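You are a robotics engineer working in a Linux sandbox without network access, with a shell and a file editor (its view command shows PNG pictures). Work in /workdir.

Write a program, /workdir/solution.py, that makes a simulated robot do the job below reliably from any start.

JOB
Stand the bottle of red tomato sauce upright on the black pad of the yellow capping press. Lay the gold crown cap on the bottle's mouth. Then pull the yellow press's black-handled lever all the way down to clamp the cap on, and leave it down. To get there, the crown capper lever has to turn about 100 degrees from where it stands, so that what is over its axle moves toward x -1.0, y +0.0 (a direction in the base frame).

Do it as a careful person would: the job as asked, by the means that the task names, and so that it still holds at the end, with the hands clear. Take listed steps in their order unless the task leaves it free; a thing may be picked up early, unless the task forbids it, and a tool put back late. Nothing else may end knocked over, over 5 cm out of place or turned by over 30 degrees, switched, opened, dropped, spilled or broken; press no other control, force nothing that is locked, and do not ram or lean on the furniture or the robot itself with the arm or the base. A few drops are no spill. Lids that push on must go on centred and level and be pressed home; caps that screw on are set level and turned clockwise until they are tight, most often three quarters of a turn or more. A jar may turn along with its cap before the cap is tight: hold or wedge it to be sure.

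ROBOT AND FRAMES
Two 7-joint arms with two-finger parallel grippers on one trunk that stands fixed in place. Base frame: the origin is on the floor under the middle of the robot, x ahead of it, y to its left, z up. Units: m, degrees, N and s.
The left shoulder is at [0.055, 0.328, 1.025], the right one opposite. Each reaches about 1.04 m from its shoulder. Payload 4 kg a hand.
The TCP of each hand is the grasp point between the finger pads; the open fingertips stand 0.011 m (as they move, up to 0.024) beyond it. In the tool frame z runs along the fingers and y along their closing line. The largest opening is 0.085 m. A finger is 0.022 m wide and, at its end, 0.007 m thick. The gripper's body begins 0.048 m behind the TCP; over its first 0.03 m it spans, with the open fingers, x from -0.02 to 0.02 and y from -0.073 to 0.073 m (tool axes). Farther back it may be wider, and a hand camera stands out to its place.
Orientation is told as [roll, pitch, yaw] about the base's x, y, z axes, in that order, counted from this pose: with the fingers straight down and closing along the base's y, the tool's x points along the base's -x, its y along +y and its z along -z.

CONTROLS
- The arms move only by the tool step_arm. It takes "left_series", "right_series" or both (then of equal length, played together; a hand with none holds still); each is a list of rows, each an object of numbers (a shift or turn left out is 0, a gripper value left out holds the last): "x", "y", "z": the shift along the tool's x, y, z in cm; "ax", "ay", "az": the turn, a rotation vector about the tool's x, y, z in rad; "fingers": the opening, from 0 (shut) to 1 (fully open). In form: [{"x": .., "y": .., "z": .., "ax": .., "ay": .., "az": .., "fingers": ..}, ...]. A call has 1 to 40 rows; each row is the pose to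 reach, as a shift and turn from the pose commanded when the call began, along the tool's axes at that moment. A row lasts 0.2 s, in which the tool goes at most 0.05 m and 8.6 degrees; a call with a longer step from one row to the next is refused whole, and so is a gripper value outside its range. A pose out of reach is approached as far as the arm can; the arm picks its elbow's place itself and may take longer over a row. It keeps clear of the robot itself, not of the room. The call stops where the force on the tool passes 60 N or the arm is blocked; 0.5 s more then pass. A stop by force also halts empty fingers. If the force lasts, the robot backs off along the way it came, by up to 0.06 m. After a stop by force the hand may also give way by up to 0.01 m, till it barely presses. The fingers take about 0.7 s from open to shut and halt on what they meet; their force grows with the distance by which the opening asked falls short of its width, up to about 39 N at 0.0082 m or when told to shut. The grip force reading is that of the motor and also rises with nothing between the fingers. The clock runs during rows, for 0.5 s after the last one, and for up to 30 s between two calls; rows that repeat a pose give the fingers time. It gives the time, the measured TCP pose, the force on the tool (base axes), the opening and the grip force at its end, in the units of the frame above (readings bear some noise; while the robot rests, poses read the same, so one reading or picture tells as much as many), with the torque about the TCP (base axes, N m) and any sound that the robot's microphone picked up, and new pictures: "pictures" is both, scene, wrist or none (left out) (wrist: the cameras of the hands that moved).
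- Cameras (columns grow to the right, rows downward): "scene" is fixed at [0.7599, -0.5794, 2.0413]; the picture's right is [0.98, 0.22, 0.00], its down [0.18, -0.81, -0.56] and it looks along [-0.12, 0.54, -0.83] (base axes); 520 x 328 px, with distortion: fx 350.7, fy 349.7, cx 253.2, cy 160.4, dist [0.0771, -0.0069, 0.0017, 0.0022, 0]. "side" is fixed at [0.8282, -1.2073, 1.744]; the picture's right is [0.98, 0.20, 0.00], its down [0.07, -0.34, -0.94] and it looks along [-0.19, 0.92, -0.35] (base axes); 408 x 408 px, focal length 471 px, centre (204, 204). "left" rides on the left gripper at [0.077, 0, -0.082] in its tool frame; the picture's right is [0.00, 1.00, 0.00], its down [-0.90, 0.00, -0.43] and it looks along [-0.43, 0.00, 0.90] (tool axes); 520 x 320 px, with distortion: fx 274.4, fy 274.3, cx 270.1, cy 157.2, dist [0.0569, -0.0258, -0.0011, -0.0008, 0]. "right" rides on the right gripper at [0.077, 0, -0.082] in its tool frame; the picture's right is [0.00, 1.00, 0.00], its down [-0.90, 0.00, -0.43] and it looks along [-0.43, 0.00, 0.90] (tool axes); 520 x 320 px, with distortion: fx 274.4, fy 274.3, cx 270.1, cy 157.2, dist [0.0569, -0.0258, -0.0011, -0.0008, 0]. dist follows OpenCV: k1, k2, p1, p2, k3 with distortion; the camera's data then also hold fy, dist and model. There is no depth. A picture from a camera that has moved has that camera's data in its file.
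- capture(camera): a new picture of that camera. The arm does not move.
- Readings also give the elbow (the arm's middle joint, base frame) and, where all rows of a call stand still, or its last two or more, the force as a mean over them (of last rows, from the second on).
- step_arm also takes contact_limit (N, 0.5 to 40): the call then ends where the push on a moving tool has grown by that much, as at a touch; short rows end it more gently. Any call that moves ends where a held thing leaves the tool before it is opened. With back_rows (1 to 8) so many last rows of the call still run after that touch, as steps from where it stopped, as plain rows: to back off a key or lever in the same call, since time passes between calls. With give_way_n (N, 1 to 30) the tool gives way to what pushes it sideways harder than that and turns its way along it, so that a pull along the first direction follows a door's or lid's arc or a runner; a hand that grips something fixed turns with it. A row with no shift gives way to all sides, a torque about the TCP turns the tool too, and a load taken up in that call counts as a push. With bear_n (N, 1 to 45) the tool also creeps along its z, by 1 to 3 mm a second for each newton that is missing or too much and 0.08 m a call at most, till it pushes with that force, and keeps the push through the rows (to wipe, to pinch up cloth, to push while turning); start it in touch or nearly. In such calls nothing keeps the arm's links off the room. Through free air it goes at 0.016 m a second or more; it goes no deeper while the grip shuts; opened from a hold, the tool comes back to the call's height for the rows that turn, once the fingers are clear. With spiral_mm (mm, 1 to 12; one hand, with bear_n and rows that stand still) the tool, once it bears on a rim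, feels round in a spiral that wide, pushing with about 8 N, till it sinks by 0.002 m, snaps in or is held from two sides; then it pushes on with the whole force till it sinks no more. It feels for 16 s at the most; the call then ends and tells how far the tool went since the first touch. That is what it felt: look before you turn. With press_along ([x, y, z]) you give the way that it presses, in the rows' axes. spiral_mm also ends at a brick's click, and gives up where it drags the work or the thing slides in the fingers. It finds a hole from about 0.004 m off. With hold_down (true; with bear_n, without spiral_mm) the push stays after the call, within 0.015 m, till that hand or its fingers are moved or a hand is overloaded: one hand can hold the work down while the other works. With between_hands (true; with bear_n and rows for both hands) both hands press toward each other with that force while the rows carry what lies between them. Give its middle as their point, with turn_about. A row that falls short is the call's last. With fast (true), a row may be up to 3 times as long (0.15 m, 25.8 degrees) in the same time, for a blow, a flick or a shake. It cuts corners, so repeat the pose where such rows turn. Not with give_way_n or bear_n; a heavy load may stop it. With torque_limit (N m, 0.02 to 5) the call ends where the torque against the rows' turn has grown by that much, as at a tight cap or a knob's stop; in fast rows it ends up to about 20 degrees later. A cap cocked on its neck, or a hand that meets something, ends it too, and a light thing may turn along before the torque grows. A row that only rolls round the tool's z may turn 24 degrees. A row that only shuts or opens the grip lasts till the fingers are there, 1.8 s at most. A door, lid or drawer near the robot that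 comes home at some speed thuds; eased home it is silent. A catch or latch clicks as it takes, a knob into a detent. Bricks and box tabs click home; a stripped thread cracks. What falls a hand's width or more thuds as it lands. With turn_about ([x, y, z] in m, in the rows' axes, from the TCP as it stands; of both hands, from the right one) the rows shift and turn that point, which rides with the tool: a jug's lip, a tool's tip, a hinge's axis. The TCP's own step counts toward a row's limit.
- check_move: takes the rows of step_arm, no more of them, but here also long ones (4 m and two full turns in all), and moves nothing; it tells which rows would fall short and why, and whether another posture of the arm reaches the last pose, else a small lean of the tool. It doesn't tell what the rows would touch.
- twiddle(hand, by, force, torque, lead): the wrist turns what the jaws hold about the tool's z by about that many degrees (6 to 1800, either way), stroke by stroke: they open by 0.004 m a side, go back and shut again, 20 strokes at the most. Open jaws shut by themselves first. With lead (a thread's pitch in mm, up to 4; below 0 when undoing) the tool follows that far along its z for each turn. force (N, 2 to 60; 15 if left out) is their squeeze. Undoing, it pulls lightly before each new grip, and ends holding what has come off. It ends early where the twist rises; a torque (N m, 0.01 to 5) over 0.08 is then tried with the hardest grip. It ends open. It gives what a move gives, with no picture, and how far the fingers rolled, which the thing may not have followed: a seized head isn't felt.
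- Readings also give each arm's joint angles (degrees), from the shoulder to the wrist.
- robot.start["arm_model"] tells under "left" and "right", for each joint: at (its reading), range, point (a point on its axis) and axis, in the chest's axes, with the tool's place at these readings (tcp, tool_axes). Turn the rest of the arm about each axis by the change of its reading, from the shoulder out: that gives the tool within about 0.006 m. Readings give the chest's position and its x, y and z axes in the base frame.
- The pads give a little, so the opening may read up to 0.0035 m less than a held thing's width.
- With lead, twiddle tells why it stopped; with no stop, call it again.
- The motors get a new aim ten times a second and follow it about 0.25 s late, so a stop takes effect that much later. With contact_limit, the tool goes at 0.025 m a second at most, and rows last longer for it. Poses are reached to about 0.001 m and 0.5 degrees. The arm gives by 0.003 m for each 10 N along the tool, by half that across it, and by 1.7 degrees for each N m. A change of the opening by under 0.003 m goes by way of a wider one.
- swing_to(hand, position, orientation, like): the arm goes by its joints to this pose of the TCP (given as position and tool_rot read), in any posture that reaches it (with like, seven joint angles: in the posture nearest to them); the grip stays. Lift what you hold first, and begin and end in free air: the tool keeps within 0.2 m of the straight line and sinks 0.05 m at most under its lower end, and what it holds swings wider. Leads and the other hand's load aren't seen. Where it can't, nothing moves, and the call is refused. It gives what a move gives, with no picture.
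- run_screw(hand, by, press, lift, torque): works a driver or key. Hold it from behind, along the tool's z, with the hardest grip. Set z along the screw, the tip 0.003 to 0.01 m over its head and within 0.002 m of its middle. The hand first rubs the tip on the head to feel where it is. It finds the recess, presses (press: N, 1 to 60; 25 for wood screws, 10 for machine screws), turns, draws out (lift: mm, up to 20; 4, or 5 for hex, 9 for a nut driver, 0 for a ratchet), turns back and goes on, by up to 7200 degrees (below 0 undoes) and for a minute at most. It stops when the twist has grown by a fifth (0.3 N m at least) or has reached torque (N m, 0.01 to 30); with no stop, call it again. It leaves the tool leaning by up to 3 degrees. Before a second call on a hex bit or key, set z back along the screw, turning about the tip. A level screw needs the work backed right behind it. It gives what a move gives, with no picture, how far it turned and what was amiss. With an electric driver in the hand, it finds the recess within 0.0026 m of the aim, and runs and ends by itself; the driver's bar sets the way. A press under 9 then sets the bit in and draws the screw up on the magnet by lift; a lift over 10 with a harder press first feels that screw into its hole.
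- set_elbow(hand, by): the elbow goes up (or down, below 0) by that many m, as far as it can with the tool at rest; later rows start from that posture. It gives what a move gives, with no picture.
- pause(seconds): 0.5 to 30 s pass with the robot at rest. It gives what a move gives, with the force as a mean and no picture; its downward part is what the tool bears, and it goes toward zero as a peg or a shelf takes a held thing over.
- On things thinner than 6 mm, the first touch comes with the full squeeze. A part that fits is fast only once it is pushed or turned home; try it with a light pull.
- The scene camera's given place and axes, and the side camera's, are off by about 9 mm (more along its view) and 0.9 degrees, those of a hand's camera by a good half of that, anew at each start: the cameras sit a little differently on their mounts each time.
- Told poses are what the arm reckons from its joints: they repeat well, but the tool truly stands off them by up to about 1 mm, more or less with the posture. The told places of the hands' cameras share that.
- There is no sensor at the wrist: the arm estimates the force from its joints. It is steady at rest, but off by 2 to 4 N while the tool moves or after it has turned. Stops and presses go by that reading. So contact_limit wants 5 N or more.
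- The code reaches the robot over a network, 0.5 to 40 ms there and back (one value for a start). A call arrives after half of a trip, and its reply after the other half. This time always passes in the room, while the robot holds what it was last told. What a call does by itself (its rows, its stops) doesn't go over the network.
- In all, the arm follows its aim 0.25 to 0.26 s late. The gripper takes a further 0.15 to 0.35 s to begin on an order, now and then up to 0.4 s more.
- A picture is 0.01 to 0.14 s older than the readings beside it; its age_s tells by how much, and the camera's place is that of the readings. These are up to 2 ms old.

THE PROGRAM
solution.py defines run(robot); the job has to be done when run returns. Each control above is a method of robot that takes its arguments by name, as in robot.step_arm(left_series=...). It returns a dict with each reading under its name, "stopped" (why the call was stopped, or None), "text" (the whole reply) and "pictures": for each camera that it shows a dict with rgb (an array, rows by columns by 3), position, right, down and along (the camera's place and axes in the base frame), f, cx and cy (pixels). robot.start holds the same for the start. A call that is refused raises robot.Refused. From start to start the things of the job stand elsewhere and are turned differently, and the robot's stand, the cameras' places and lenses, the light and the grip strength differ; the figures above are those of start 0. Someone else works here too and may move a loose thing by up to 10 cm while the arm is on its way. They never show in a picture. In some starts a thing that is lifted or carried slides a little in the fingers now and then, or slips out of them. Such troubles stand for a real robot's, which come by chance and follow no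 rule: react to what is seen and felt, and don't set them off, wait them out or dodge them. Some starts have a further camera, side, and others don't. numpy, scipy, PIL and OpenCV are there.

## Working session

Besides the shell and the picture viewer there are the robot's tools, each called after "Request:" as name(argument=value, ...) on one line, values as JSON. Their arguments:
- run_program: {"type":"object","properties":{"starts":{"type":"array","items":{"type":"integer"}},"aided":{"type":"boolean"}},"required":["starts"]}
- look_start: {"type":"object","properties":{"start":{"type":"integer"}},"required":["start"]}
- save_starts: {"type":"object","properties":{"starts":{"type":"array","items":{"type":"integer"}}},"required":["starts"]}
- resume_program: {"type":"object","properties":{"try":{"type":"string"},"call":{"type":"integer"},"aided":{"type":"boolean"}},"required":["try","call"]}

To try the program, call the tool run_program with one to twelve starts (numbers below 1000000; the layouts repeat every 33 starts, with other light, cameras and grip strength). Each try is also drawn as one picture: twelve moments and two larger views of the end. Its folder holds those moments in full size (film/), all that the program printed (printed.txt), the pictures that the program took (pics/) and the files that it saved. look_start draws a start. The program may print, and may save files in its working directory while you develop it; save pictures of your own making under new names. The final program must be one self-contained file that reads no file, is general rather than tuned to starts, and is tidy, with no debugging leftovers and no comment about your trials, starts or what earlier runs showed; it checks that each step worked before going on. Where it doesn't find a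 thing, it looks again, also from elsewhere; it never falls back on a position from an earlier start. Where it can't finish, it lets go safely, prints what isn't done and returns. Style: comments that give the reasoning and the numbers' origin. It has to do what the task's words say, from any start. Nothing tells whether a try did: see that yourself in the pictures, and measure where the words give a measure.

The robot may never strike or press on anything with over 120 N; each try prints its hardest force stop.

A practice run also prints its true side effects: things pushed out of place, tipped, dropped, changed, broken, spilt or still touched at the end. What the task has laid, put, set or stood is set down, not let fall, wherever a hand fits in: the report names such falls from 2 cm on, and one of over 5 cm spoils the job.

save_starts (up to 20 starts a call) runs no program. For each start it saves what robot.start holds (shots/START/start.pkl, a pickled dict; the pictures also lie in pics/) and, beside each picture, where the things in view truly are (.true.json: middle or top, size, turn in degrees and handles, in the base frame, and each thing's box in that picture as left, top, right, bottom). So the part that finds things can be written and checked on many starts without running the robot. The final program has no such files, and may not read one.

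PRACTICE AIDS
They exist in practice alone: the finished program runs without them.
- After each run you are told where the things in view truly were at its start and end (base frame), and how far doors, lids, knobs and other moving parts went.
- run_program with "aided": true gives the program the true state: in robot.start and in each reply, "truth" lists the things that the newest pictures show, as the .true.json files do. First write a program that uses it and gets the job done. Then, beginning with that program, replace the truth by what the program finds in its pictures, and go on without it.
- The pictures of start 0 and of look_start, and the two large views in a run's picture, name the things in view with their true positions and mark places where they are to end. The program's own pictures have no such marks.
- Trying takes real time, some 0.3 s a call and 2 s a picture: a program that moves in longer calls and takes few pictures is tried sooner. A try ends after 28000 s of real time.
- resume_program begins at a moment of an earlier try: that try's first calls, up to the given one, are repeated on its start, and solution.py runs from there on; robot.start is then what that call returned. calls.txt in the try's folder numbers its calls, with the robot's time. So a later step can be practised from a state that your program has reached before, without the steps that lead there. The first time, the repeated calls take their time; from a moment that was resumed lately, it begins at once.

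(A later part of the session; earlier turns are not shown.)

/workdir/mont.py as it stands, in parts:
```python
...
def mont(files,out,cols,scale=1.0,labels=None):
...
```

```bash
cd /workdir/dev; cat p2_arm.py exh.py ex5.py; cat base.py tr.py
```

```text
# ------------------------------------------------------------------ one arm
class Arm:
    """Plans and makes one arm's moves.  The robot keeps clear of itself only, so
    every move is first checked here against the room."""

    def __init__(self, robot, name, room):
        start = robot.start
        self.robot, self.name, self.room = robot, name, room
        self.chain = Chain(start["arm_model"][name], start["chest position"], start["chest axes"])
        self.shoulder = self.chain.points[1]
        self.other = None
        self.mount = None                  # correction of the camera's told place
        self.random = np.random.default_rng(0)
        self.note(start)
        self.aim = self.pose
        self.home = self.q
        self.opening = self.width

    def note(self, reply):
        def reading(key):
            return np.array(reply[f"{self.name}_{key}"], float)
        R = Rotation.from_euler("xyz", reading("tool_rot"), degrees=True).as_matrix() @ TOOL_DOWN
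        self.pose = (reading("position"), R)
        self.q = np.radians(reading("joint angles"))
        self.width = float(reading("grip_width"))
        self.force = reading("contact_force")
        self.stopped = reply.get("stopped")

    # ---- clearances
    def hand_clearance(self, p, R, blocks, opening, pads=True):
        balls = hand_balls(opening)
        if pads:
            balls = np.vstack([balls, pad_balls(opening)])
        centres = p[..., None, :] + balls[:, :3] @ R.swapaxes(-1, -2)
        return (block_distance(self.room.bench.to_bench(centres), blocks) - balls[:, 3]).min(-1)

    def body(self):
        """This arm as it stands, as blocks in the base frame."""
        p, R, points, _ = self.chain.forward(self.q[None])
        centres, radii = arm_balls(points)
        balls = list(zip(centres[0], radii))
        balls += [(p[0] + R[0] @ (0.015, 0, z), 0.08) for z in (-0.03, -0.12)]
        return [block(x, y, (z - 0.85 * r, z + 0.85 * r), r) for (x, y, z), r in balls]

    def link_clearance(self, q, blocks):
        """How far the links stay from the room, and the arm from the robot itself."""
        p, R, points, _ = self.chain.forward(q)
        centres, radii = arm_balls(points)
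        room = (block_distance(self.room.bench.to_bench(centres), blocks) - radii).min(1)
        hand = p[:, None] + np.array([(0, 0, -0.03), (0.02, 0, -0.12)]) @ R.swapaxes(1, 2)
        centres, radii = np.concatenate([centres, hand], 1), np.r_[radii, 0.07, 0.08]
        x, y, z = self.chain.points[0]
        foot = [block(x, y, (0.7, self.shoulder[2] + 0.05), 0.055)]
        robot = (block_distance(centres, TRUNK + self.other.body() + self.other.foot()) - radii).min(1)
        own = (block_distance(centres[:, 7:], foot) - radii[7:]).min(1)
        gaps = np.linalg.norm(centres[:, 11:, None] - centres[:, None, :4], axis=-1)
        folded = (gaps - radii[11:, None] - radii[:4]).min((1, 2))
        return np.minimum.reduce([room, robot - 0.01, own, folded])

    def foot(self):
        x, y, _ = self.chain.points[0]
        return [block(x, y, (0.7, self.shoulder[2] + 0.05), 0.055)]

    def free(self, q, blocks):
        """Clearance of the whole arm, for moves through open air."""
        p, R, _, _ = self.chain.forward(q)
        return np.minimum(self.link_clearance(q, blocks),
                          self.hand_clearance(p, R, blocks, self.opening))

    # ---- planning
    def follow(self, q, ways, blocks):
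        """Predict how the arm follows each way (equally many poses) from its posture q.
        Gives the last postures and a merit: 0 is barely possible, 1 is comfortable."""
        merit = np.ones(len(q))
        for k in range(len(ways[0])):
            live = np.flatnonzero(merit > 0)
            if not len(live):
                break
            p, R = (np.array([ways[i][k][j] for i in live]) for j in (0, 1))
            moved, miss = self.chain.solve(q[live], p, R, 4, damping=0.003)
            jump = np.degrees(np.abs(moved - q[live]).max(1))
            bend = np.degrees(moved[:, 3])
            terms = [(self.chain.slack(moved) - 4) / 14,
                     (self.link_clearance(moved, blocks) - 0.012) / 0.04,
                     (bend - 14) / 20,                      # a stretched arm is soft and jerky
                     (32 - jump) / 16, np.where(miss < 0.001, 1.0, -1.0)]
            merit[live] = np.minimum(merit[live], np.minimum.reduce(terms))
            q = q.copy()
            q[live] = moved
        return q, merit

    def postures(self, poses, tries):
        """Several postures for each pose: (index of the pose, posture)."""
        index = np.repeat(np.arange(len(poses)), tries)
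        p, R = (np.array([pose[j] for pose in poses])[index] for j in (0, 1))
        seeds = np.where(self.random.random((len(index), 1)) < 0.5, self.q, self.home)
        seeds = seeds + self.random.normal(size=seeds.shape) * (1.1, 0.5, 1.1, 0.3, 1.1, 0.6, 1.1)
        seeds[::tries] = self.q
        seeds = np.clip(seeds, self.chain.low + 0.2, self.chain.high - 0.2)
        q, _ = self.chain.solve(seeds, p, R, 22, damping=0.04, centring=0.25)
        q, miss = self.chain.solve(q, p, R, 3, damping=0.003)
        return index[miss < 0.0005], q[miss < 0.0005]

    def choose(self, ways, blocks, bonus=None, tries=12):
        """Rank (score, way's index, first posture) for ways that this arm can follow."""
        wrists = np.array([[p - 0.3095 * R[:, 2] for p, R in way] for way in ways])
        span = np.linalg.norm(wrists - self.shoulder, axis=2)
        near = np.flatnonzero((span.max(1) < 0.73) & (span.min(1) > 0.25))  # links: 0.421 + 0.314
        if not len(near):
            return []
        index, q = self.postures([ways[i][0] for i in near], tries)
        if not len(index):
            return []
        index = near[index]
        _, merit = self.follow(q, [ways[i] for i in index], blocks)
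        elbow = self.chain.forward(q)[2][:, 3, 2] - self.shoulder[2]
        travel = np.linalg.norm(q - self.q, axis=1)
        score = merit - 0.1 * travel + 0.5 * np.minimum(elbow - 0.15, 0)
        if bonus is not None:
            score = score + np.asarray(bonus)[index]
        return [(score[i], index[i], q[i]) for i in np.argsort(-score) if merit[i] > 0]

    def route(self, goal, blocks, margin=0.02):
        """Postures to pass on a clear way from the present one to `goal`, or None.
        Two random trees grow toward each other; then corners are cut."""
        ends = np.array([self.q, goal])
        end_clearance = self.free(ends, blocks)

        def clear_share(a, b):
            count = int(np.abs(b - a).max() / 0.035) + 2
            share = np.linspace(0, 1, count)
            q = a + share[:, None] * (b - a)
            # Near either end the way may be as tight as that end is itself.
            away = np.linalg.norm(q[:, None] - ends, axis=2)
            need = np.minimum(margin, (end_clearance - 0.002 + 0.04 * away).min(1))
            bad = np.flatnonzero(self.free(q, blocks) < need)
            return 1.0 if not len(bad) else share[max(bad[0] - 2, 0)]

        if clear_share(*ends) == 1.0:
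            return [goal]
        trees = [[(ends[0], None)], [(ends[1], None)]]

        def grow(tree, target):
            i = int(np.argmin([np.linalg.norm(q - target) for q, _ in tree]))
            share = clear_share(tree[i][0], target)
            if share > 0:
                tree.append((tree[i][0] + share * (target - tree[i][0]), i))
            return share

        def trace(tree):
            chain, i = [], len(tree) - 1
            while i is not None:
                chain.append(tree[i][0])
                i = tree[i][1]
            return chain

        for k in range(500):
            sample = ends[0] + self.random.random() * (ends[1] - ends[0])
            sample = sample + self.random.normal(size=7) * (0.35 + k / 400)
            sample = np.clip(sample, self.chain.low + 0.1, self.chain.high - 0.1)
            a, b = trees[k % 2], trees[1 - k % 2]
            if grow(a, sample) > 0 and grow(b, a[-1][0]) == 1.0:
                chain = trace(trees[0])[::-1] + trace(trees[1])[1:]
                short, i = [], 0
                while i < len(chain) - 1:
                    i = next((j for j in range(len(chain) - 1, i + 1, -1)
                              if clear_share(chain[i], chain[j]) == 1.0), i + 1)
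                    short.append(chain[i])
                return short
        return None

    # ---- moving
    def swing(self, goal, blocks):
        """Go to a posture through open air.  Each swing_to is kept short, so that it
        stays on the checked way and in the posture meant."""
        stations = self.route(goal, blocks)
        if stations is None:
            return False
        for station in stations:
            start = self.q
            for count in range(int(np.abs(station - start).max() / 1.2) + 1, 30):
                q = start + np.linspace(0, 1, 2 * count + 1)[:, None] * (station - start)
                p = self.chain.forward(q)[0]
                if np.linalg.norm(p[1::2] - (p[:-1:2] + p[2::2]) / 2, axis=1).max() < 0.035:
                    break
            for posture in q[2::2]:
                p, R, _, _ = self.chain.forward(posture[None])
                with warnings.catch_warnings():
                    warnings.simplefilter("ignore")     # level fingers: roll and yaw merge
                    angles = Rotation.from_matrix(R[0] @ TOOL_DOWN).as_euler("xyz", degrees=True)
                try:
                    self.note(self.robot.swing_to(
                        hand=self.name, position=p[0].tolist(), orientation=angles.tolist(),
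                        like=np.degrees(posture).tolist()))
                except self.robot.Refused as refusal:
                    dbg("swing refused", refusal)
                    return False
                self.aim = (p[0], R[0])
                dbg("swing", np.degrees(self.q - posture), self.stopped) if np.abs(self.q - posture).max() > 0.03 else None
                if self.stopped or np.abs(self.q - posture).max() > 0.3:
                    self.aim = self.pose
                    return False
        return True

    def play(self, poses, opening=None, **options):
        """Move the tool through poses, one a row.  False if the robot stopped early."""
        if opening is not None:
            self.opening = opening
        for first in range(0, len(poses), 40):
            (p0, R0), rows = self.aim, []
            for p, R in poses[first:first + 40]:
                values = np.r_[100 * R0.T @ (p - p0), Rotation.from_matrix(R0.T @ R).as_rotvec()]
                rows.append(dict(zip(("x", "y", "z", "ax", "ay", "az"), values.tolist())))
                if opening is not None:
                    rows[-1]["fingers"] = float(np.clip(opening / MAX_OPENING, 0, 1))
            self.note(self.robot.step_arm(**{f"{self.name}_series": rows}, **options))
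            self.aim = (p, R)
            if self.stopped or np.linalg.norm(self.pose[0] - p) > 0.02:
                dbg("stopped", self.name, self.stopped, self.pose[0] - p, self.force, np.degrees(self.q))
                self.aim = self.pose
                return False
        return True

    def go(self, pose, step=0.03, degrees=6.0, **options):
        return self.play(straight(self.aim, pose, step, degrees), **options)

    def shift(self, offset, step=0.03, **options):
        return self.go((self.aim[0] + offset, self.aim[1]), step, **options)

    def grip(self, opening):
        self.play([self.aim] * 2, opening=opening)

    def look(self):
        picture = self.robot.capture(camera=self.name)["pictures"][self.name]
        return picture


import pickle,time
np.set_printoptions(precision=4,suppress=True,linewidth=160)
def dbg(*a): print(*a)
class Room: pass
def setup(robot):
    global T,room,B,L,R_,bot,cap,fixed,pics,rob
    rob=robot
    T={t['name']:t for t in robot.start['truth']}
    pad=T['capper bottle stand']
    room=Room();room.bench=B=Bench(pad['top'][0],pad['top'][1],pad['yaw']+90)
    L=Arm(robot,'left',room);R_=Arm(robot,'right',room);L.other=R_;R_.other=L
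    bot=np.array(T['sauce bottle']['centre']);bot[2]=BENCH_Z
    cap=np.array(T['crown cap']['centre']);cap[2]=BENCH_Z
    fixed=BENCH_TOP+BASE_PLATES+FURNITURE
    pics=[]
def tru(r,n): return [t for t in r['truth'] if t['name']==n][0]
def snap(a,tag,names=('sauce bottle',)):
    s=rob.pause(seconds=0.5)
    r=rob.capture(camera=a.name);pics.append((tag,a.name,a.pose,a.width,r['pictures'][a.name],r.get('truth')))
    print(tag,a.pose[0],s[a.name+'_grip_width'],s[a.name+'_finger_force'],s[a.name+'_contact_force'],[(t.get('centre'),t.get('tilt',t.get('now'))) for t in r['truth'] if t['name'] in names])
    pickle.dump(pics,open('pics.pkl','wb'));return r
def best(ways,blocks,arms=None):
    t=time.time();o=[(c[0],a,c[1],c[2]) for a in (arms or (L,R_)) for c in a.choose(ways,blocks)[:1]];o.sort(key=lambda c:-c[0]);print('plan',round(time.time()-t,2),[(round(float(c[0]),2),c[1].name,int(c[2])) for c in o]);return o[0][1:]
def run(robot):
    global bot
    setup(robot)
    blocks=fixed+lever_blocks(0)+bottle_blocks(B.to_bench(bot))
    ways=[];opts=[]
    for az in (-20,0,20):
      for tilt in (70,):
        R=leaning(B.yaw+az,tilt);g=(bot+UP*0.1,R);pl=(B.origin+UP*0.13,R);pre=(g[0]-0.1*level(B.yaw+az)+0.03*UP,R)
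        ways.append([pre]+between(pre,g,3)+between(g,pl,8));opts.append((g,pl,pre))
    a,i,q=best(ways,blocks);g,pl,pre=opts[i]
    a.swing(q,blocks);a.go(pre);snap(a,'pre');a.go(g);snap(a,'at')
    a.grip(0);a.shift(UP*0.03,0.01);r=snap(a,'lifted')
    a.shift(UP*(1.0-tru(r,'sauce bottle')['centre'][2]));snap(a,'lifted')
    a.go((np.r_[pl[0][:2],a.aim[0][2]],pl[1]),0.01,contact_limit=7);snap(a,'over')
    a.shift(-UP*0.03,0.003,contact_limit=6);snap(a,'down')
    a.grip(0.085);snap(a,'open');a.shift(pre[0]-g[0]);snap(a,'back')
    blocks=fixed+lever_blocks(0)+bottle_blocks((0,0),PAD_TOP)
    a.swing(a.home,blocks)
    ways=[];opts=[];N=('sauce bottle','crown cap')
    corner=np.array([0.011,0,fingertip(0.031)])
    for az in (-20,0,20):
        R=leaning(B.yaw+az,45);g=(cap+UP*0.0005-R@corner,R);pl=(B.origin+UP*0.24-R@corner,R);pre=(g[0]+0.08*UP,R);v=(pl[0]-0.08*level(B.yaw+az),R)
        ways.append([pre]+between(pre,g,3)+between(g,v,10)+between(v,pl,3));opts.append((g,pl,pre,v))
    a,i,q=best(ways,blocks);g,pl,pre,v=opts[i]
    a.swing(q,blocks);a.go(pre,opening=0.05);a.go((g[0]+UP*0.03,g[1]));a.go(g,0.005,contact_limit=6);snap(a,'cat',N)
    a.grip(0);a.shift(UP*0.03,0.01);a.go(v);snap(a,'cv',N);a.go(pl,0.01);r=snap(a,'cover',N)
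    d=np.array(tru(r,'sauce bottle')['centre'])-tru(r,'crown cap')['centre'];d[2]=0;a.shift(d);r=snap(a,'cover',N)
    a.shift(-UP*0.008,0.002)
    for k in range(8):
        ok=a.shift(-UP*0.0015,0.002);snap(a,'cdown',N)
        if a.force[2]>5: break
    a.grip(0.05);snap(a,'copen',N);a.shift(UP*0.01);a.go(v);snap(a,'cback',N)
    a.swing(a.home,blocks)
    # lever
    N=('crown cap','crown capper lever','sauce bottle')
    ways=[]
    def lp(ang,az,tilt,r=0.24):
        d=B.R@lever_direction(ang);z=leaning(B.yaw+az,tilt)[:,2];y=unit(np.cross(d,z))
        if y@B.R[:,1]<0:y=-y
        return B.to_base(LEVER_PIVOT+r*lever_direction(ang)),np.array([np.cross(y,z),y,z]).T
    opts=[(0,t0,t1) for t0 in (80,90,100) for t1 in (60,75)]
    for az,t0,t1 in opts:
        P=[lp(an,az,t0+(t1-t0)*an/105) for an in np.arange(0,106,7.5)];ways.append([(P[0][0]-0.08*P[0][1][:,2],P[0][1])]+P)
    a,i,q=best(ways,fixed);az,t0,t1=opts[i];print(opts[i])
    a.swing(q,blocks);a.go(ways[i][0],opening=0.07);snap(a,'lpre',N);a.go(ways[i][1]);a.grip(0);snap(a,'lgrip',N)
    last=0
    for an in (20,40,'o',60,80,'o',85,90,92.5,95,97.5,100,102.5,105):
        if an=='o':
            a.grip(0.05);snap(a,'lopen',N);a.grip(0);continue
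        ok=a.play([lp(x,az,t0+(t1-t0)*x/105) for x in np.arange(last+2.5,an+0.1,2.5)]);last=an;snap(a,'l%s'%an,N)
        if not ok: break
    a.grip(0.07);snap(a,'lopen',N);a.shift(-0.08*a.aim[1][:,2]);rob.pause(seconds=5);snap(a,'lback',N)
import numpy as np, cv2, pickle, json, time
from scipy.spatial.transform import Rotation as Rot
R0=np.diag([-1.,1.,-1.])
def rpy_to_R(rpy): return Rot.from_euler('xyz',rpy,degrees=True).as_matrix()@R0
def R_to_rpy(R):
    import warnings
    with warnings.catch_warnings():
        warnings.simplefilter('ignore')
        return Rot.from_matrix(R@R0).as_euler('xyz',degrees=True)
def rotv(v): return Rot.from_rotvec(v).as_matrix()
def Rz(a): return rotv([0,0,np.radians(a)])
def tool_R(az,tilt,up=False):
    """fingers lean from straight down toward azimuth az by tilt; camera below (up False) or above"""
    R=Rz(az)@rotv([0,-np.radians(tilt),0])@R0
    return R@Rz(180) if up else R
CAM_P=np.array([0.077,0,-0.082]); CAM_A=np.array([-0.43,0,0.90]);CAM_A/=np.linalg.norm(CAM_A)
def look_pose(eye,target,up=False):
    d=np.array(target,float)-eye; az=np.degrees(np.arctan2(d[1],d[0])); t=np.degrees(np.arctan2(np.hypot(d[0],d[1]),-d[2]))
    R=tool_R(az,t+25.5 if up else t-25.5,up)
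    return np.array(eye)-R@CAM_P,R
class Kin:
    def __init__(s,m,chest,axes):
        A=np.array(axes).T; c=np.array(chest)
        s.q0=np.radians(m['at']); s.lim=np.radians(m['range'])
        s.pt=np.array(m['point'])@A.T+c; ax=np.array(m['axis'])@A.T; s.ax=ax/np.linalg.norm(ax,axis=1)[:,None]
        s.tcp=A@np.array(m['tcp'])+c; s.R=Rot.from_matrix(A@np.array(m['tool_axes']).T).as_matrix()
    def fk(s,q):
        R=np.eye(3);t=np.zeros(3);P=[];Ax=[]
        for i in range(7):
            P.append(R@s.pt[i]+t);Ax.append(R@s.ax[i])
            Ri=rotv(s.ax[i]*(q[i]-s.q0[i])); t=R@(s.pt[i]-Ri@s.pt[i])+t; R=R@Ri
        return R@s.tcp+t,R@s.R,np.array(P),np.array(Ax)
class Hand:
    def __init__(s,robot,name):
        s.robot=robot;s.n=name;s.last=robot.start;s.sync()
        st=robot.start
        if 'arm_model' in st: s.kin=Kin(st['arm_model'][name],st['chest position'],st['chest axes'])
    def sync(s):
        s.p=np.array(s.last[s.n+'_position']);s.R=rpy_to_R(s.last[s.n+'_tool_rot'])
    def q(s): return np.array(s.last[s.n+'_joint angles'])
    def move(s,p=None,R=None,fingers=None,step=0.04,ang=7.5,hold=0,**kw):
        p=s.p if p is None else np.array(p,float); R=s.R if R is None else R
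        d=p-s.p; rv=Rot.from_matrix(s.R.T@R).as_rotvec()
        n=max(1,int(np.ceil(max(np.linalg.norm(d)/step,np.degrees(np.linalg.norm(rv))/ang))))
        W=[(s.p+d*k/n,s.R@rotv(rv*k/n)) for k in range(1,n+1)]+[(p,R)]*hold
        return s.path(W,fingers,**kw)
    def path(s,W,fingers=None,**kw):
        for i in range(0,len(W),40):
            rows=[]
            for (pp,RR) in W[i:i+40]:
                a=s.R.T@(pp-s.p)*100; r=Rot.from_matrix(s.R.T@RR).as_rotvec()
                row=dict(x=float(a[0]),y=float(a[1]),z=float(a[2]),ax=float(r[0]),ay=float(r[1]),az=float(r[2]))
                if fingers is not None: row['fingers']=float(fingers)
                rows.append(row)
            s.last=s.robot.step_arm(**{s.n+'_series':rows},**kw)
            s.p,s.R=pp,RR
            err=np.linalg.norm(s.p-s.last[s.n+'_position']); ae=np.degrees(Rot.from_matrix(s.R.T@rpy_to_R(s.last[s.n+'_tool_rot'])).magnitude())
            if s.last['stopped'] or err>0.01:
                print('STOP',s.n,s.last['stopped'],err,ae,s.last['text'][:600]); s.sync(); break
        return s.last
    def swing(s,p,R,like=None):
        kw={} if like is None else dict(like=[float(x) for x in like])
        s.last=s.robot.swing_to(hand=s.n,position=[float(x) for x in p],orientation=[float(x) for x in R_to_rpy(R)],**kw)
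        s.sync(); return s.last
class Cam:
    def __init__(s,pic,corr=None):
        s.rgb=pic.get('rgb'); s.p=np.array(pic['position'],float)
        s.R=Rot.from_matrix(np.array([pic['right'],pic['down'],pic['along']],float).T).as_matrix()
        if corr is not None: s.p=s.p+s.R@corr[:3]; s.R=s.R@rotv(corr[3:6])
        s.K=np.array([[pic['f'],0,pic['cx']],[0,pic.get('fy',pic['f']),pic['cy']],[0,0,1.]]); s.d=np.array(pic.get('dist',np.zeros(5)),float)
    def proj(s,P):
        c=(np.asarray(P,float)-s.p)@s.R; x=c[...,0]/c[...,2];y=c[...,1]/c[...,2];r=x*x+y*y;k1,k2,p1,p2,k3=s.d
        g=1+r*(k1+r*(k2+r*k3))
        return np.stack([(x*g+2*p1*x*y+p2*(r+2*x*x))*s.K[0,0]+s.K[0,2],(y*g+p1*(r+2*y*y)+2*p2*x*y)*s.K[1,1]+s.K[1,2]],-1)
    def ray(s,uv):
        u=cv2.undistortPoints(np.asarray(uv,float).reshape(-1,1,2),s.K,s.d).reshape(-1,2)
        d=np.c_[u,np.ones(len(u))]@s.R.T; return d/np.linalg.norm(d,axis=1)[:,None]
def ortho(cam,o,ex,ey,xr,yr,res,grid=0.02,gamma=1.0):
    xs=np.arange(xr[0],xr[1],res);ys=np.arange(yr[1],yr[0],-res);X,Y=np.meshgrid(xs,ys)
    uv=cam.proj(np.array(o)+X[...,None]*np.array(ex)+Y[...,None]*np.array(ey)).astype(np.float32)
    im=cv2.remap(cam.rgb[...,::-1].copy(),uv[...,0],uv[...,1],cv2.INTER_CUBIC)
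    im=((im/255.)**gamma*255).astype(np.uint8)
    if grid:
        o2=im.copy()
        for g in np.arange(np.ceil(xr[0]/grid),xr[1]/grid):
            c=int(round((g*grid-xr[0])/res));cv2.line(o2,(c,0),(c,im.shape[0]),(255,255,0),1);cv2.putText(im,'%d'%round(g*grid*1000),(c+1,im.shape[0]-4),0,0.35,(0,255,255));cv2.putText(o2,'%d'%round(g*grid*1000),(c+1,im.shape[0]-4),0,0.35,(0,255,255))
        for g in np.arange(np.ceil(yr[0]/grid),yr[1]/grid):
            c=int(round((yr[1]-g*grid)/res));cv2.line(o2,(0,c),(im.shape[1],c),(255,255,0),1);cv2.putText(im,'%d'%round(g*grid*1000),(1,c-2),0,0.35,(0,255,255));cv2.putText(o2,'%d'%round(g*grid*1000),(1,c-2),0,0.35,(0,255,255))
        im=cv2.addWeighted(im,0.65,o2,0.35,0)
    return im
import json,glob,pickle,numpy as np
from base import *
def truth(s):
    T={}
    for f in glob.glob(f'/workdir/shots/{s}/pics/*.true.json'):
        for x in json.load(open(f))['things']: T.setdefault(x['name'],x)
    return T
def start(s): return pickle.load(open(f'/workdir/shots/{s}/start.pkl','rb'))
def frame(s):
    p=truth(s)['capper bottle stand']; return np.array(p['top'])-[0,0,0.01],Rz(p['yaw']+90)
```

```bash
cd /workdir; cat mont.py; ls shots/0/pics; python3 mont.py v/a.png 4 0.9 $(for s in 0 1 2 3 4 5 6 7 8 9 10 11 12 13 14 15 16 17 18 19; do echo shots/$s/pics/000_scene.png; done); python3 mont.py v/b.png 4 0.9 $(for s in $(seq 20 39); do echo shots/$s/pics/000_scene.png; done); cat shots/0/pics/000_scene.true.json | head -c 3000
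```

```text
import sys,cv2,numpy as np
def mont(files,out,cols,scale=1.0,labels=None):
    ims=[]
    for i,f in enumerate(files):
        im=cv2.imread(f) if isinstance(f,str) else f
        if im is None: continue
        im=cv2.resize(im,None,fx=scale,fy=scale,interpolation=cv2.INTER_CUBIC if scale>1 else cv2.INTER_AREA)
        lab=labels[i] if labels else (f[-34:] if isinstance(f,str) else '')
        cv2.putText(im,str(lab),(3,14),0,0.45,(0,255,255),1)
        ims.append(im)
    H=max(i.shape[0] for i in ims);W=max(i.shape[1] for i in ims)
    rows=(len(ims)+cols-1)//cols
    o=np.zeros((rows*H,cols*W,3),np.uint8)
    for k,i in enumerate(ims):
        o[k//cols*H:k//cols*H+i.shape[0],k%cols*W:k%cols*W+i.shape[1]]=i
    cv2.imwrite(out,o)
if __name__=='__main__':
    mont(sys.argv[4:],sys.argv[1],int(sys.argv[2]),float(sys.argv[3]))
000_left.json
000_left.png
000_left.true.json
000_right.json
000_right.png
000_right.true.json
000_scene.json
000_scene.png
000_scene.true.json
000_side.json
000_side.png
000_side.true.json
{"time_s": 0.0, "things": [{"name": "sauce bottle", "centre": [0.773, -0.282, 0.97], "size": [0.062, 0.062, 0.22], "yaw": -47.0, "tilt": 0, "foot_top_z": [0.86, 1.08], "box": [262, 269, 285, 306]}, {"name": "capper bottle stand", "top": [0.786, -0.09, 0.87], "size": [0.07, 0.07], "yaw": -90.0}, {"name": "crown cap", "centre": [0.693, 0.232, 0.863], "size": [0.032, 0.03, 0.006], "yaw": 123.0, "tilt": 0, "foot_top_z": [0.86, 0.866], "box": [271, 158, 279, 165]}, {"name": "first sauce bottle mouth", "top": [0.773, -0.282, 1.08], "size": [0.028, 0.028], "yaw": -47.0}, {"name": "crown capper lever", "centre": [0.84, -0.134, 1.407], "handles": [[0.854, -0.134, 1.477]], "moves": "turns", "axis": [0.0, -1.0, 0.0], "pivot": [0.808, -0.134, 1.252], "now": 0.0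, "shut_open": [0.0, 105.0], "box": [299, 134, 359, 206]}, {"name": "preserve jar", "centre": [0.321, 0.766, 1.17], "size": [0.084, 0.084, 0.14], "yaw": 2.0, "tilt": 0, "foot_top_z": [1.1, 1.24], "box": [206, -7, 227, 24]}]}
```

View /workdir/v/a.png

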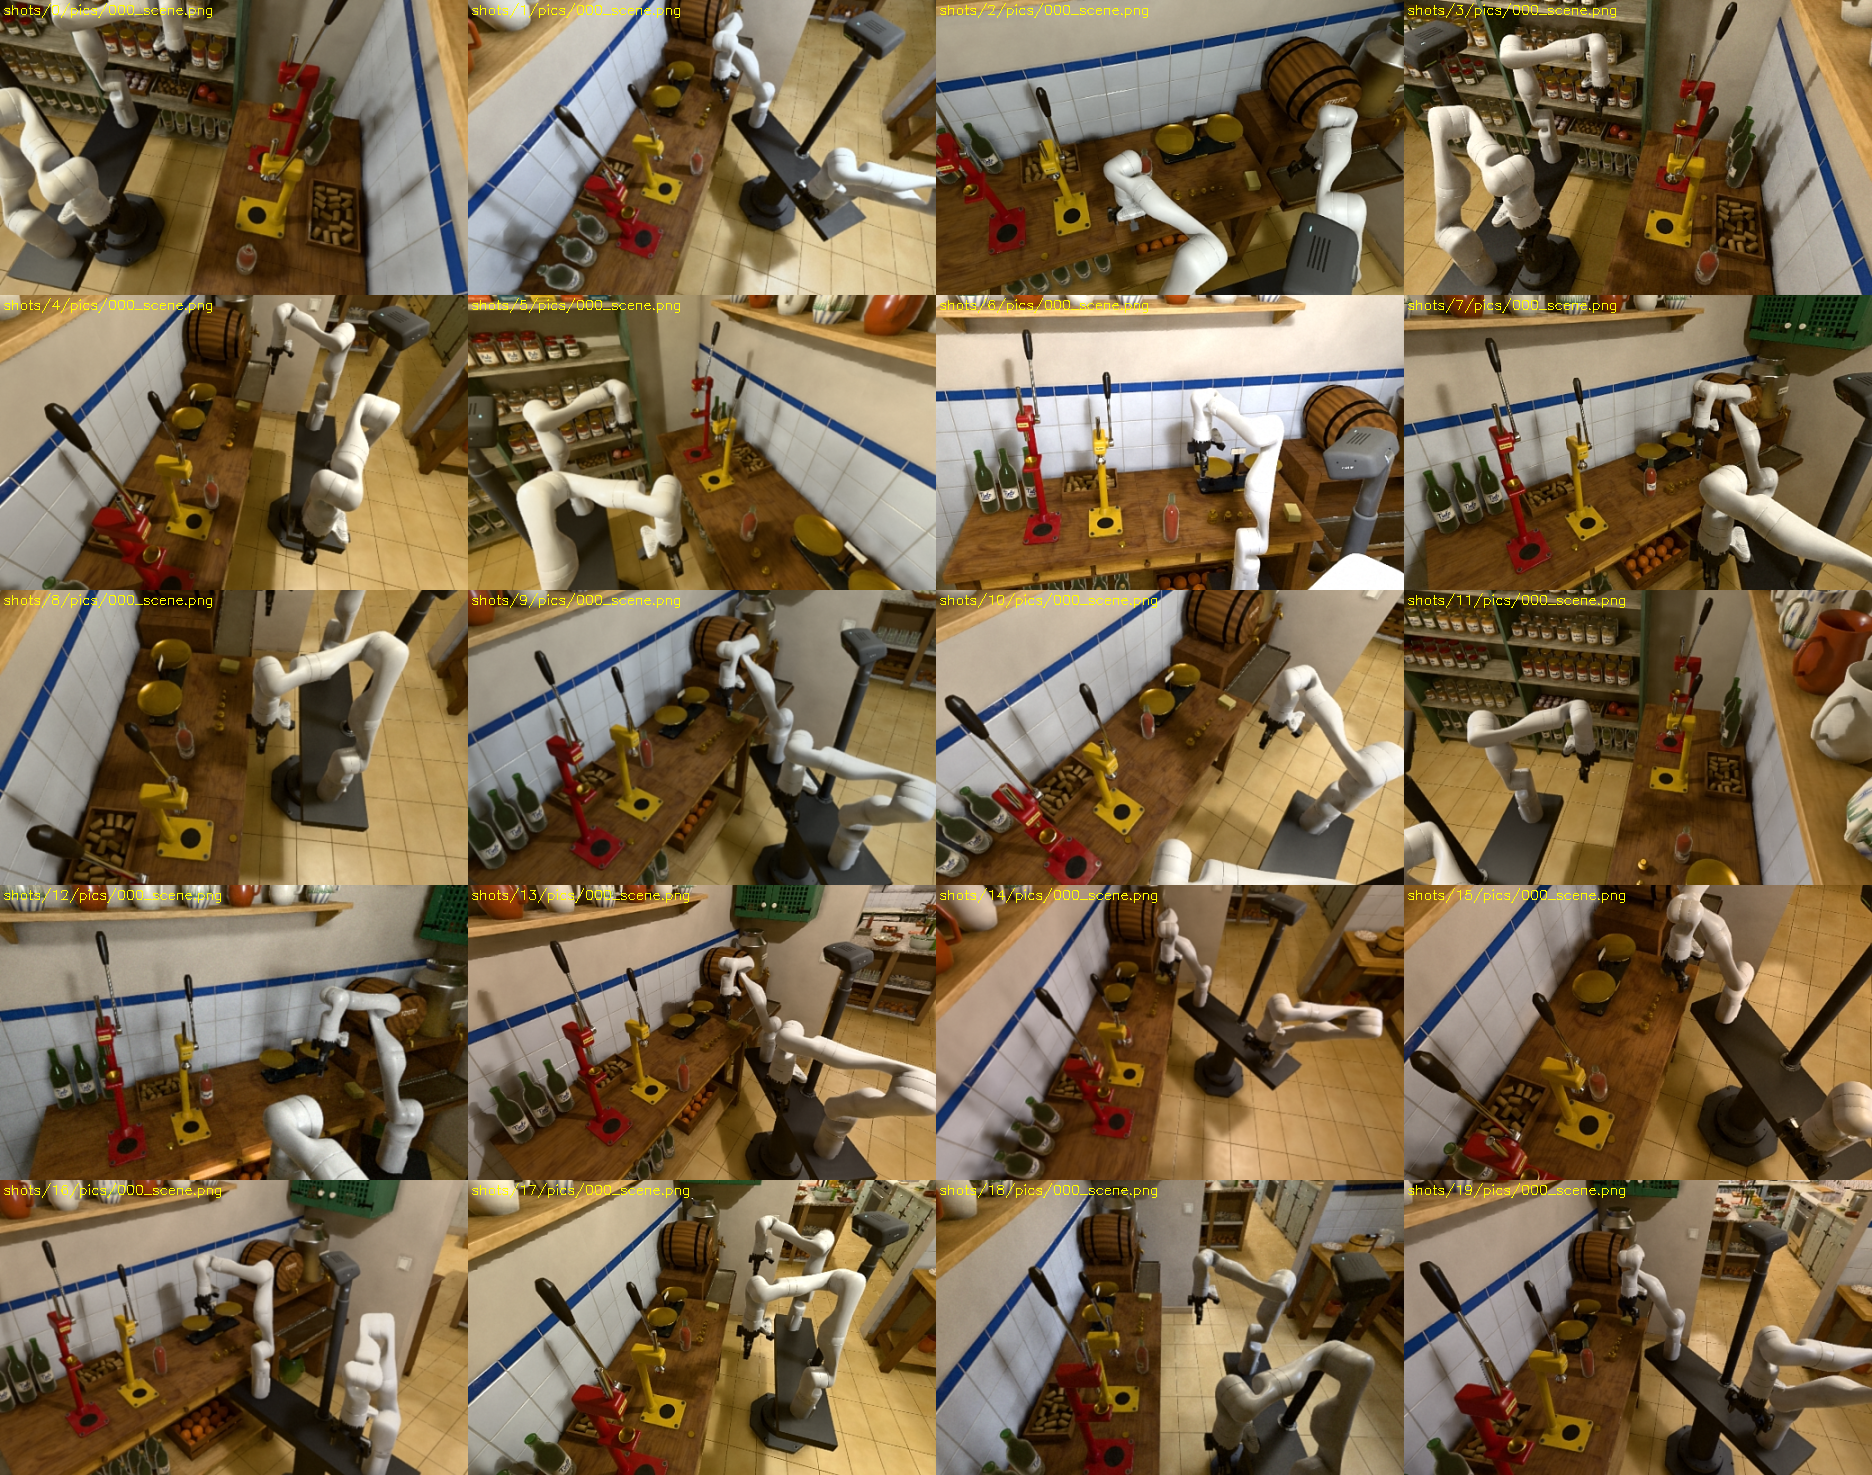

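View /workdir/v/b.png

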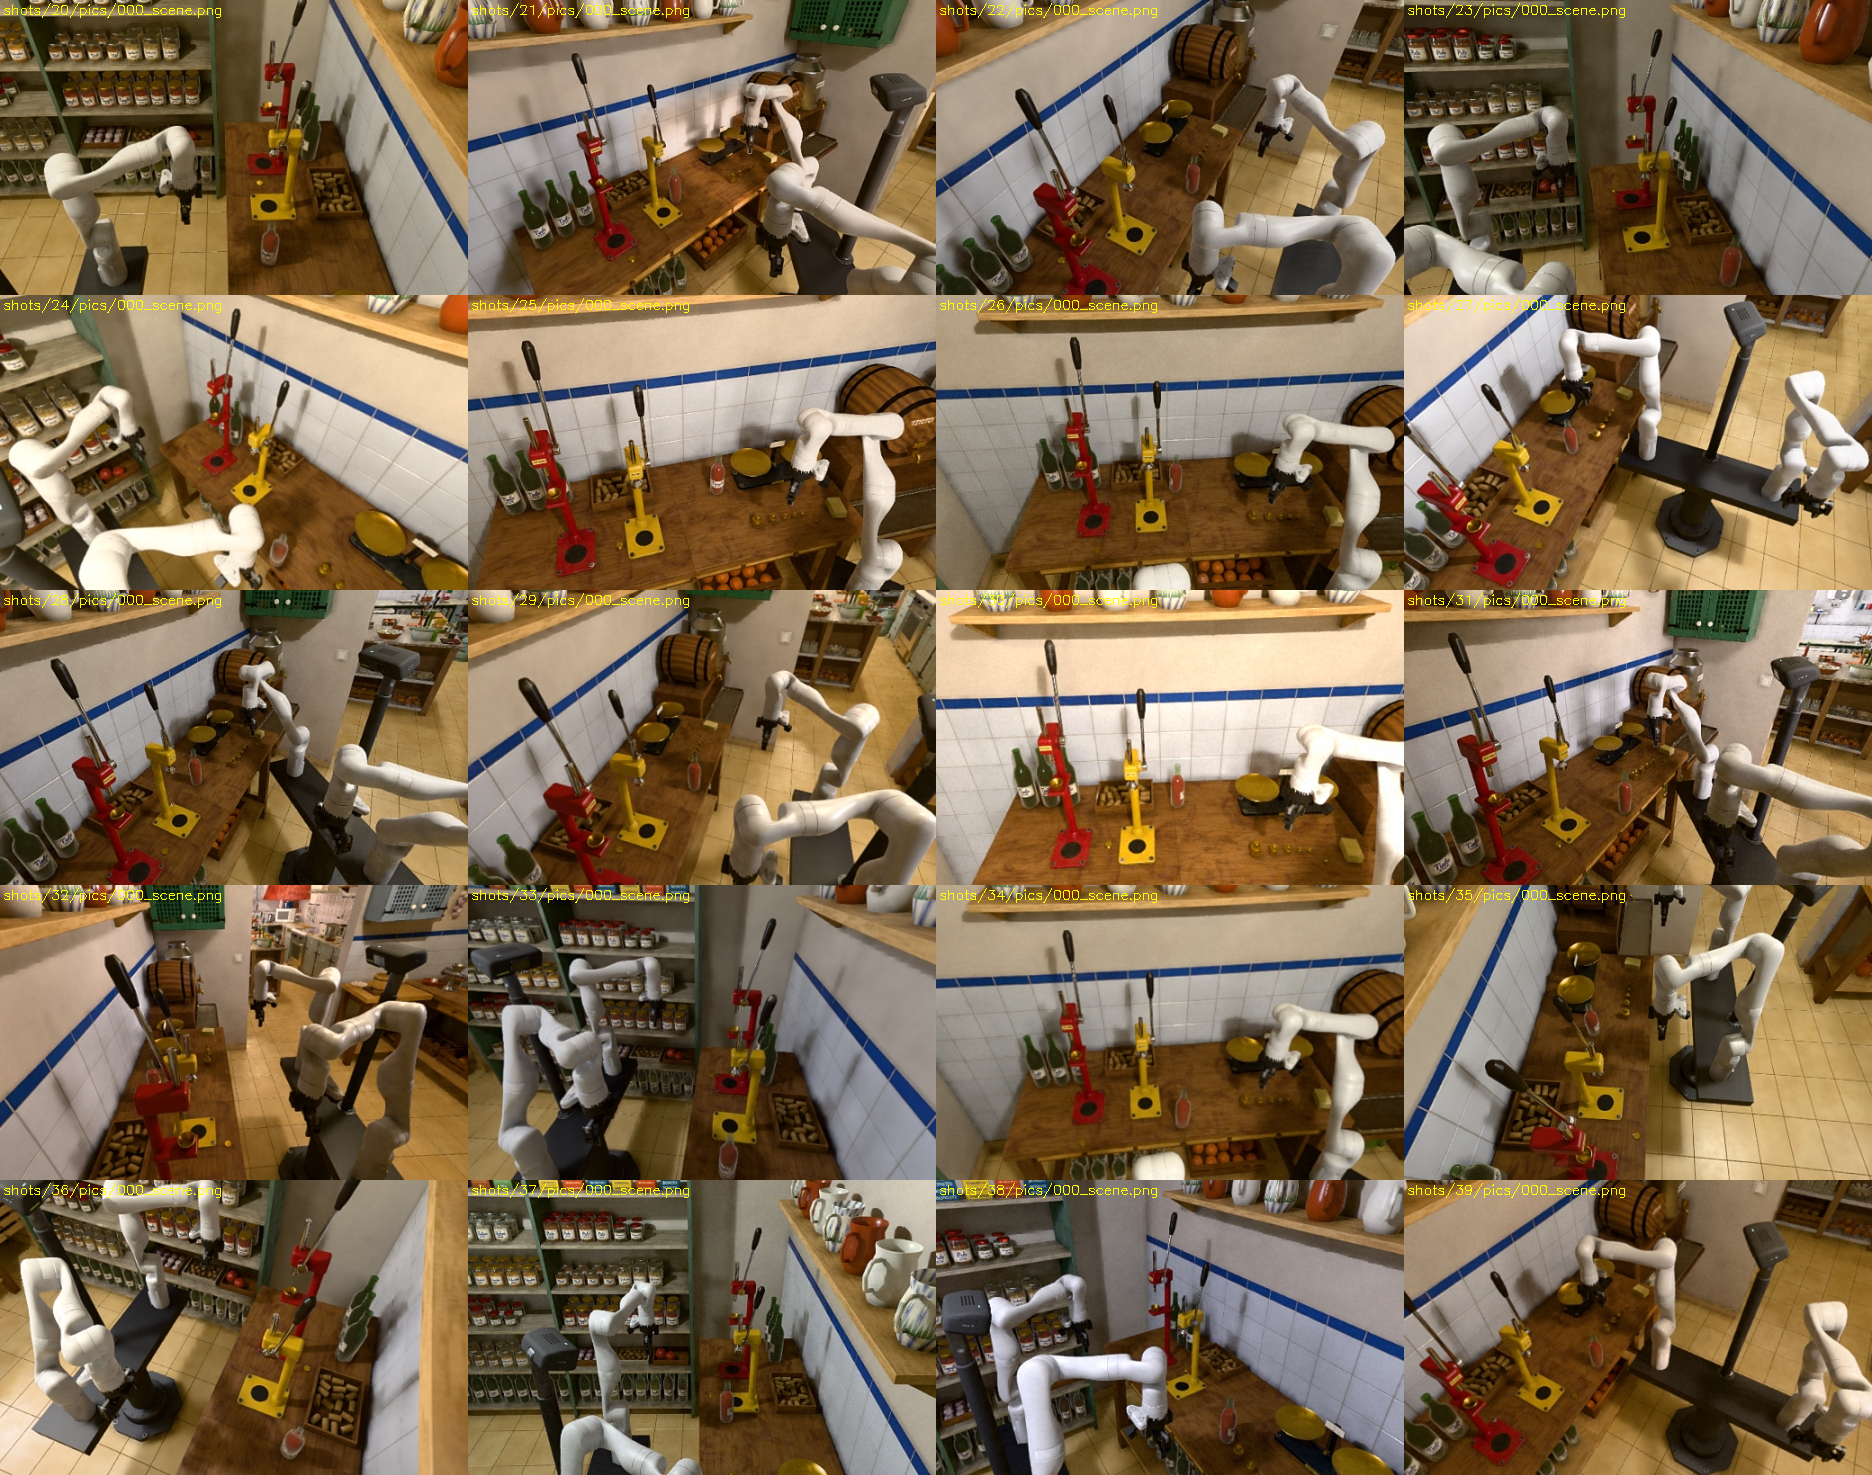

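```bash
cd /workdir; cat dev/an5.py; python3 - <<'E'
import pickle,sys,cv2
from mont import mont
L=pickle.load(open('runs/003_start0/log.pkl','rb'))
ims=[r['pictures']['right']['rgb'][...,::-1].copy() for t,r in L]
mont(ims,'v/a.png',3,1.2,[str(t) for t,r in L])
P=pickle.load(open('runs/008_start20/pics.pkl','rb'))
print([p[0] for p in P])
sel=[p for p in P if p[0] in('pre','at','over','back','cat','cv','cover','copen','cback','lpre','lback')]
mont([cv2.rotate(p[4]['rgb'][...,::-1].copy(),cv2.ROTATE_180) for p in sel],'v/b.png',3,1.2,[p[0] for p in sel])
E
```

```text
from tr import *
import sys;sys.path.insert(0,'..')
from mont import mont
ims=[]
for s in (14,19):
    c=Cam(start(s)['pictures']['scene'])
    ims.append(ortho(c,(0,0,0.74),(0,-1,0),(1,0,0),(-0.7,0.7),(-0.35,0.35),0.002,0.1,gamma=0.6))
for s,cam in ((7,'side'),(14,'scene')):
    c=Cam(start(s)['pictures'][cam])
    ims.append(ortho(c,(0,0,0),(0,1,0),(0,0,1),(-0.7,0.7),(0.6,1.8),0.002,0.1,gamma=0.6))
mont(ims,'../v/m1.png',2)
for s,cam in ((7,'side'),(14,'scene')): print(start(s)['pictures'][cam]['position'])
['pre', 'at', 'lifted', 'lifted', 'over', 'down', 'open', 'back', 'cat', 'cv', 'cover', 'cover', 'cdown', 'cdown', 'cdown', 'cdown', 'copen', 'cback', 'lpre', 'lgrip', 'l20', 'l40', 'lopen', 'l60', 'l80', 'lopen', 'l85', 'l90', 'l92.5', 'l95', 'l97.5', 'l100', 'l102.5', 'l105', 'lopen', 'lback']
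```

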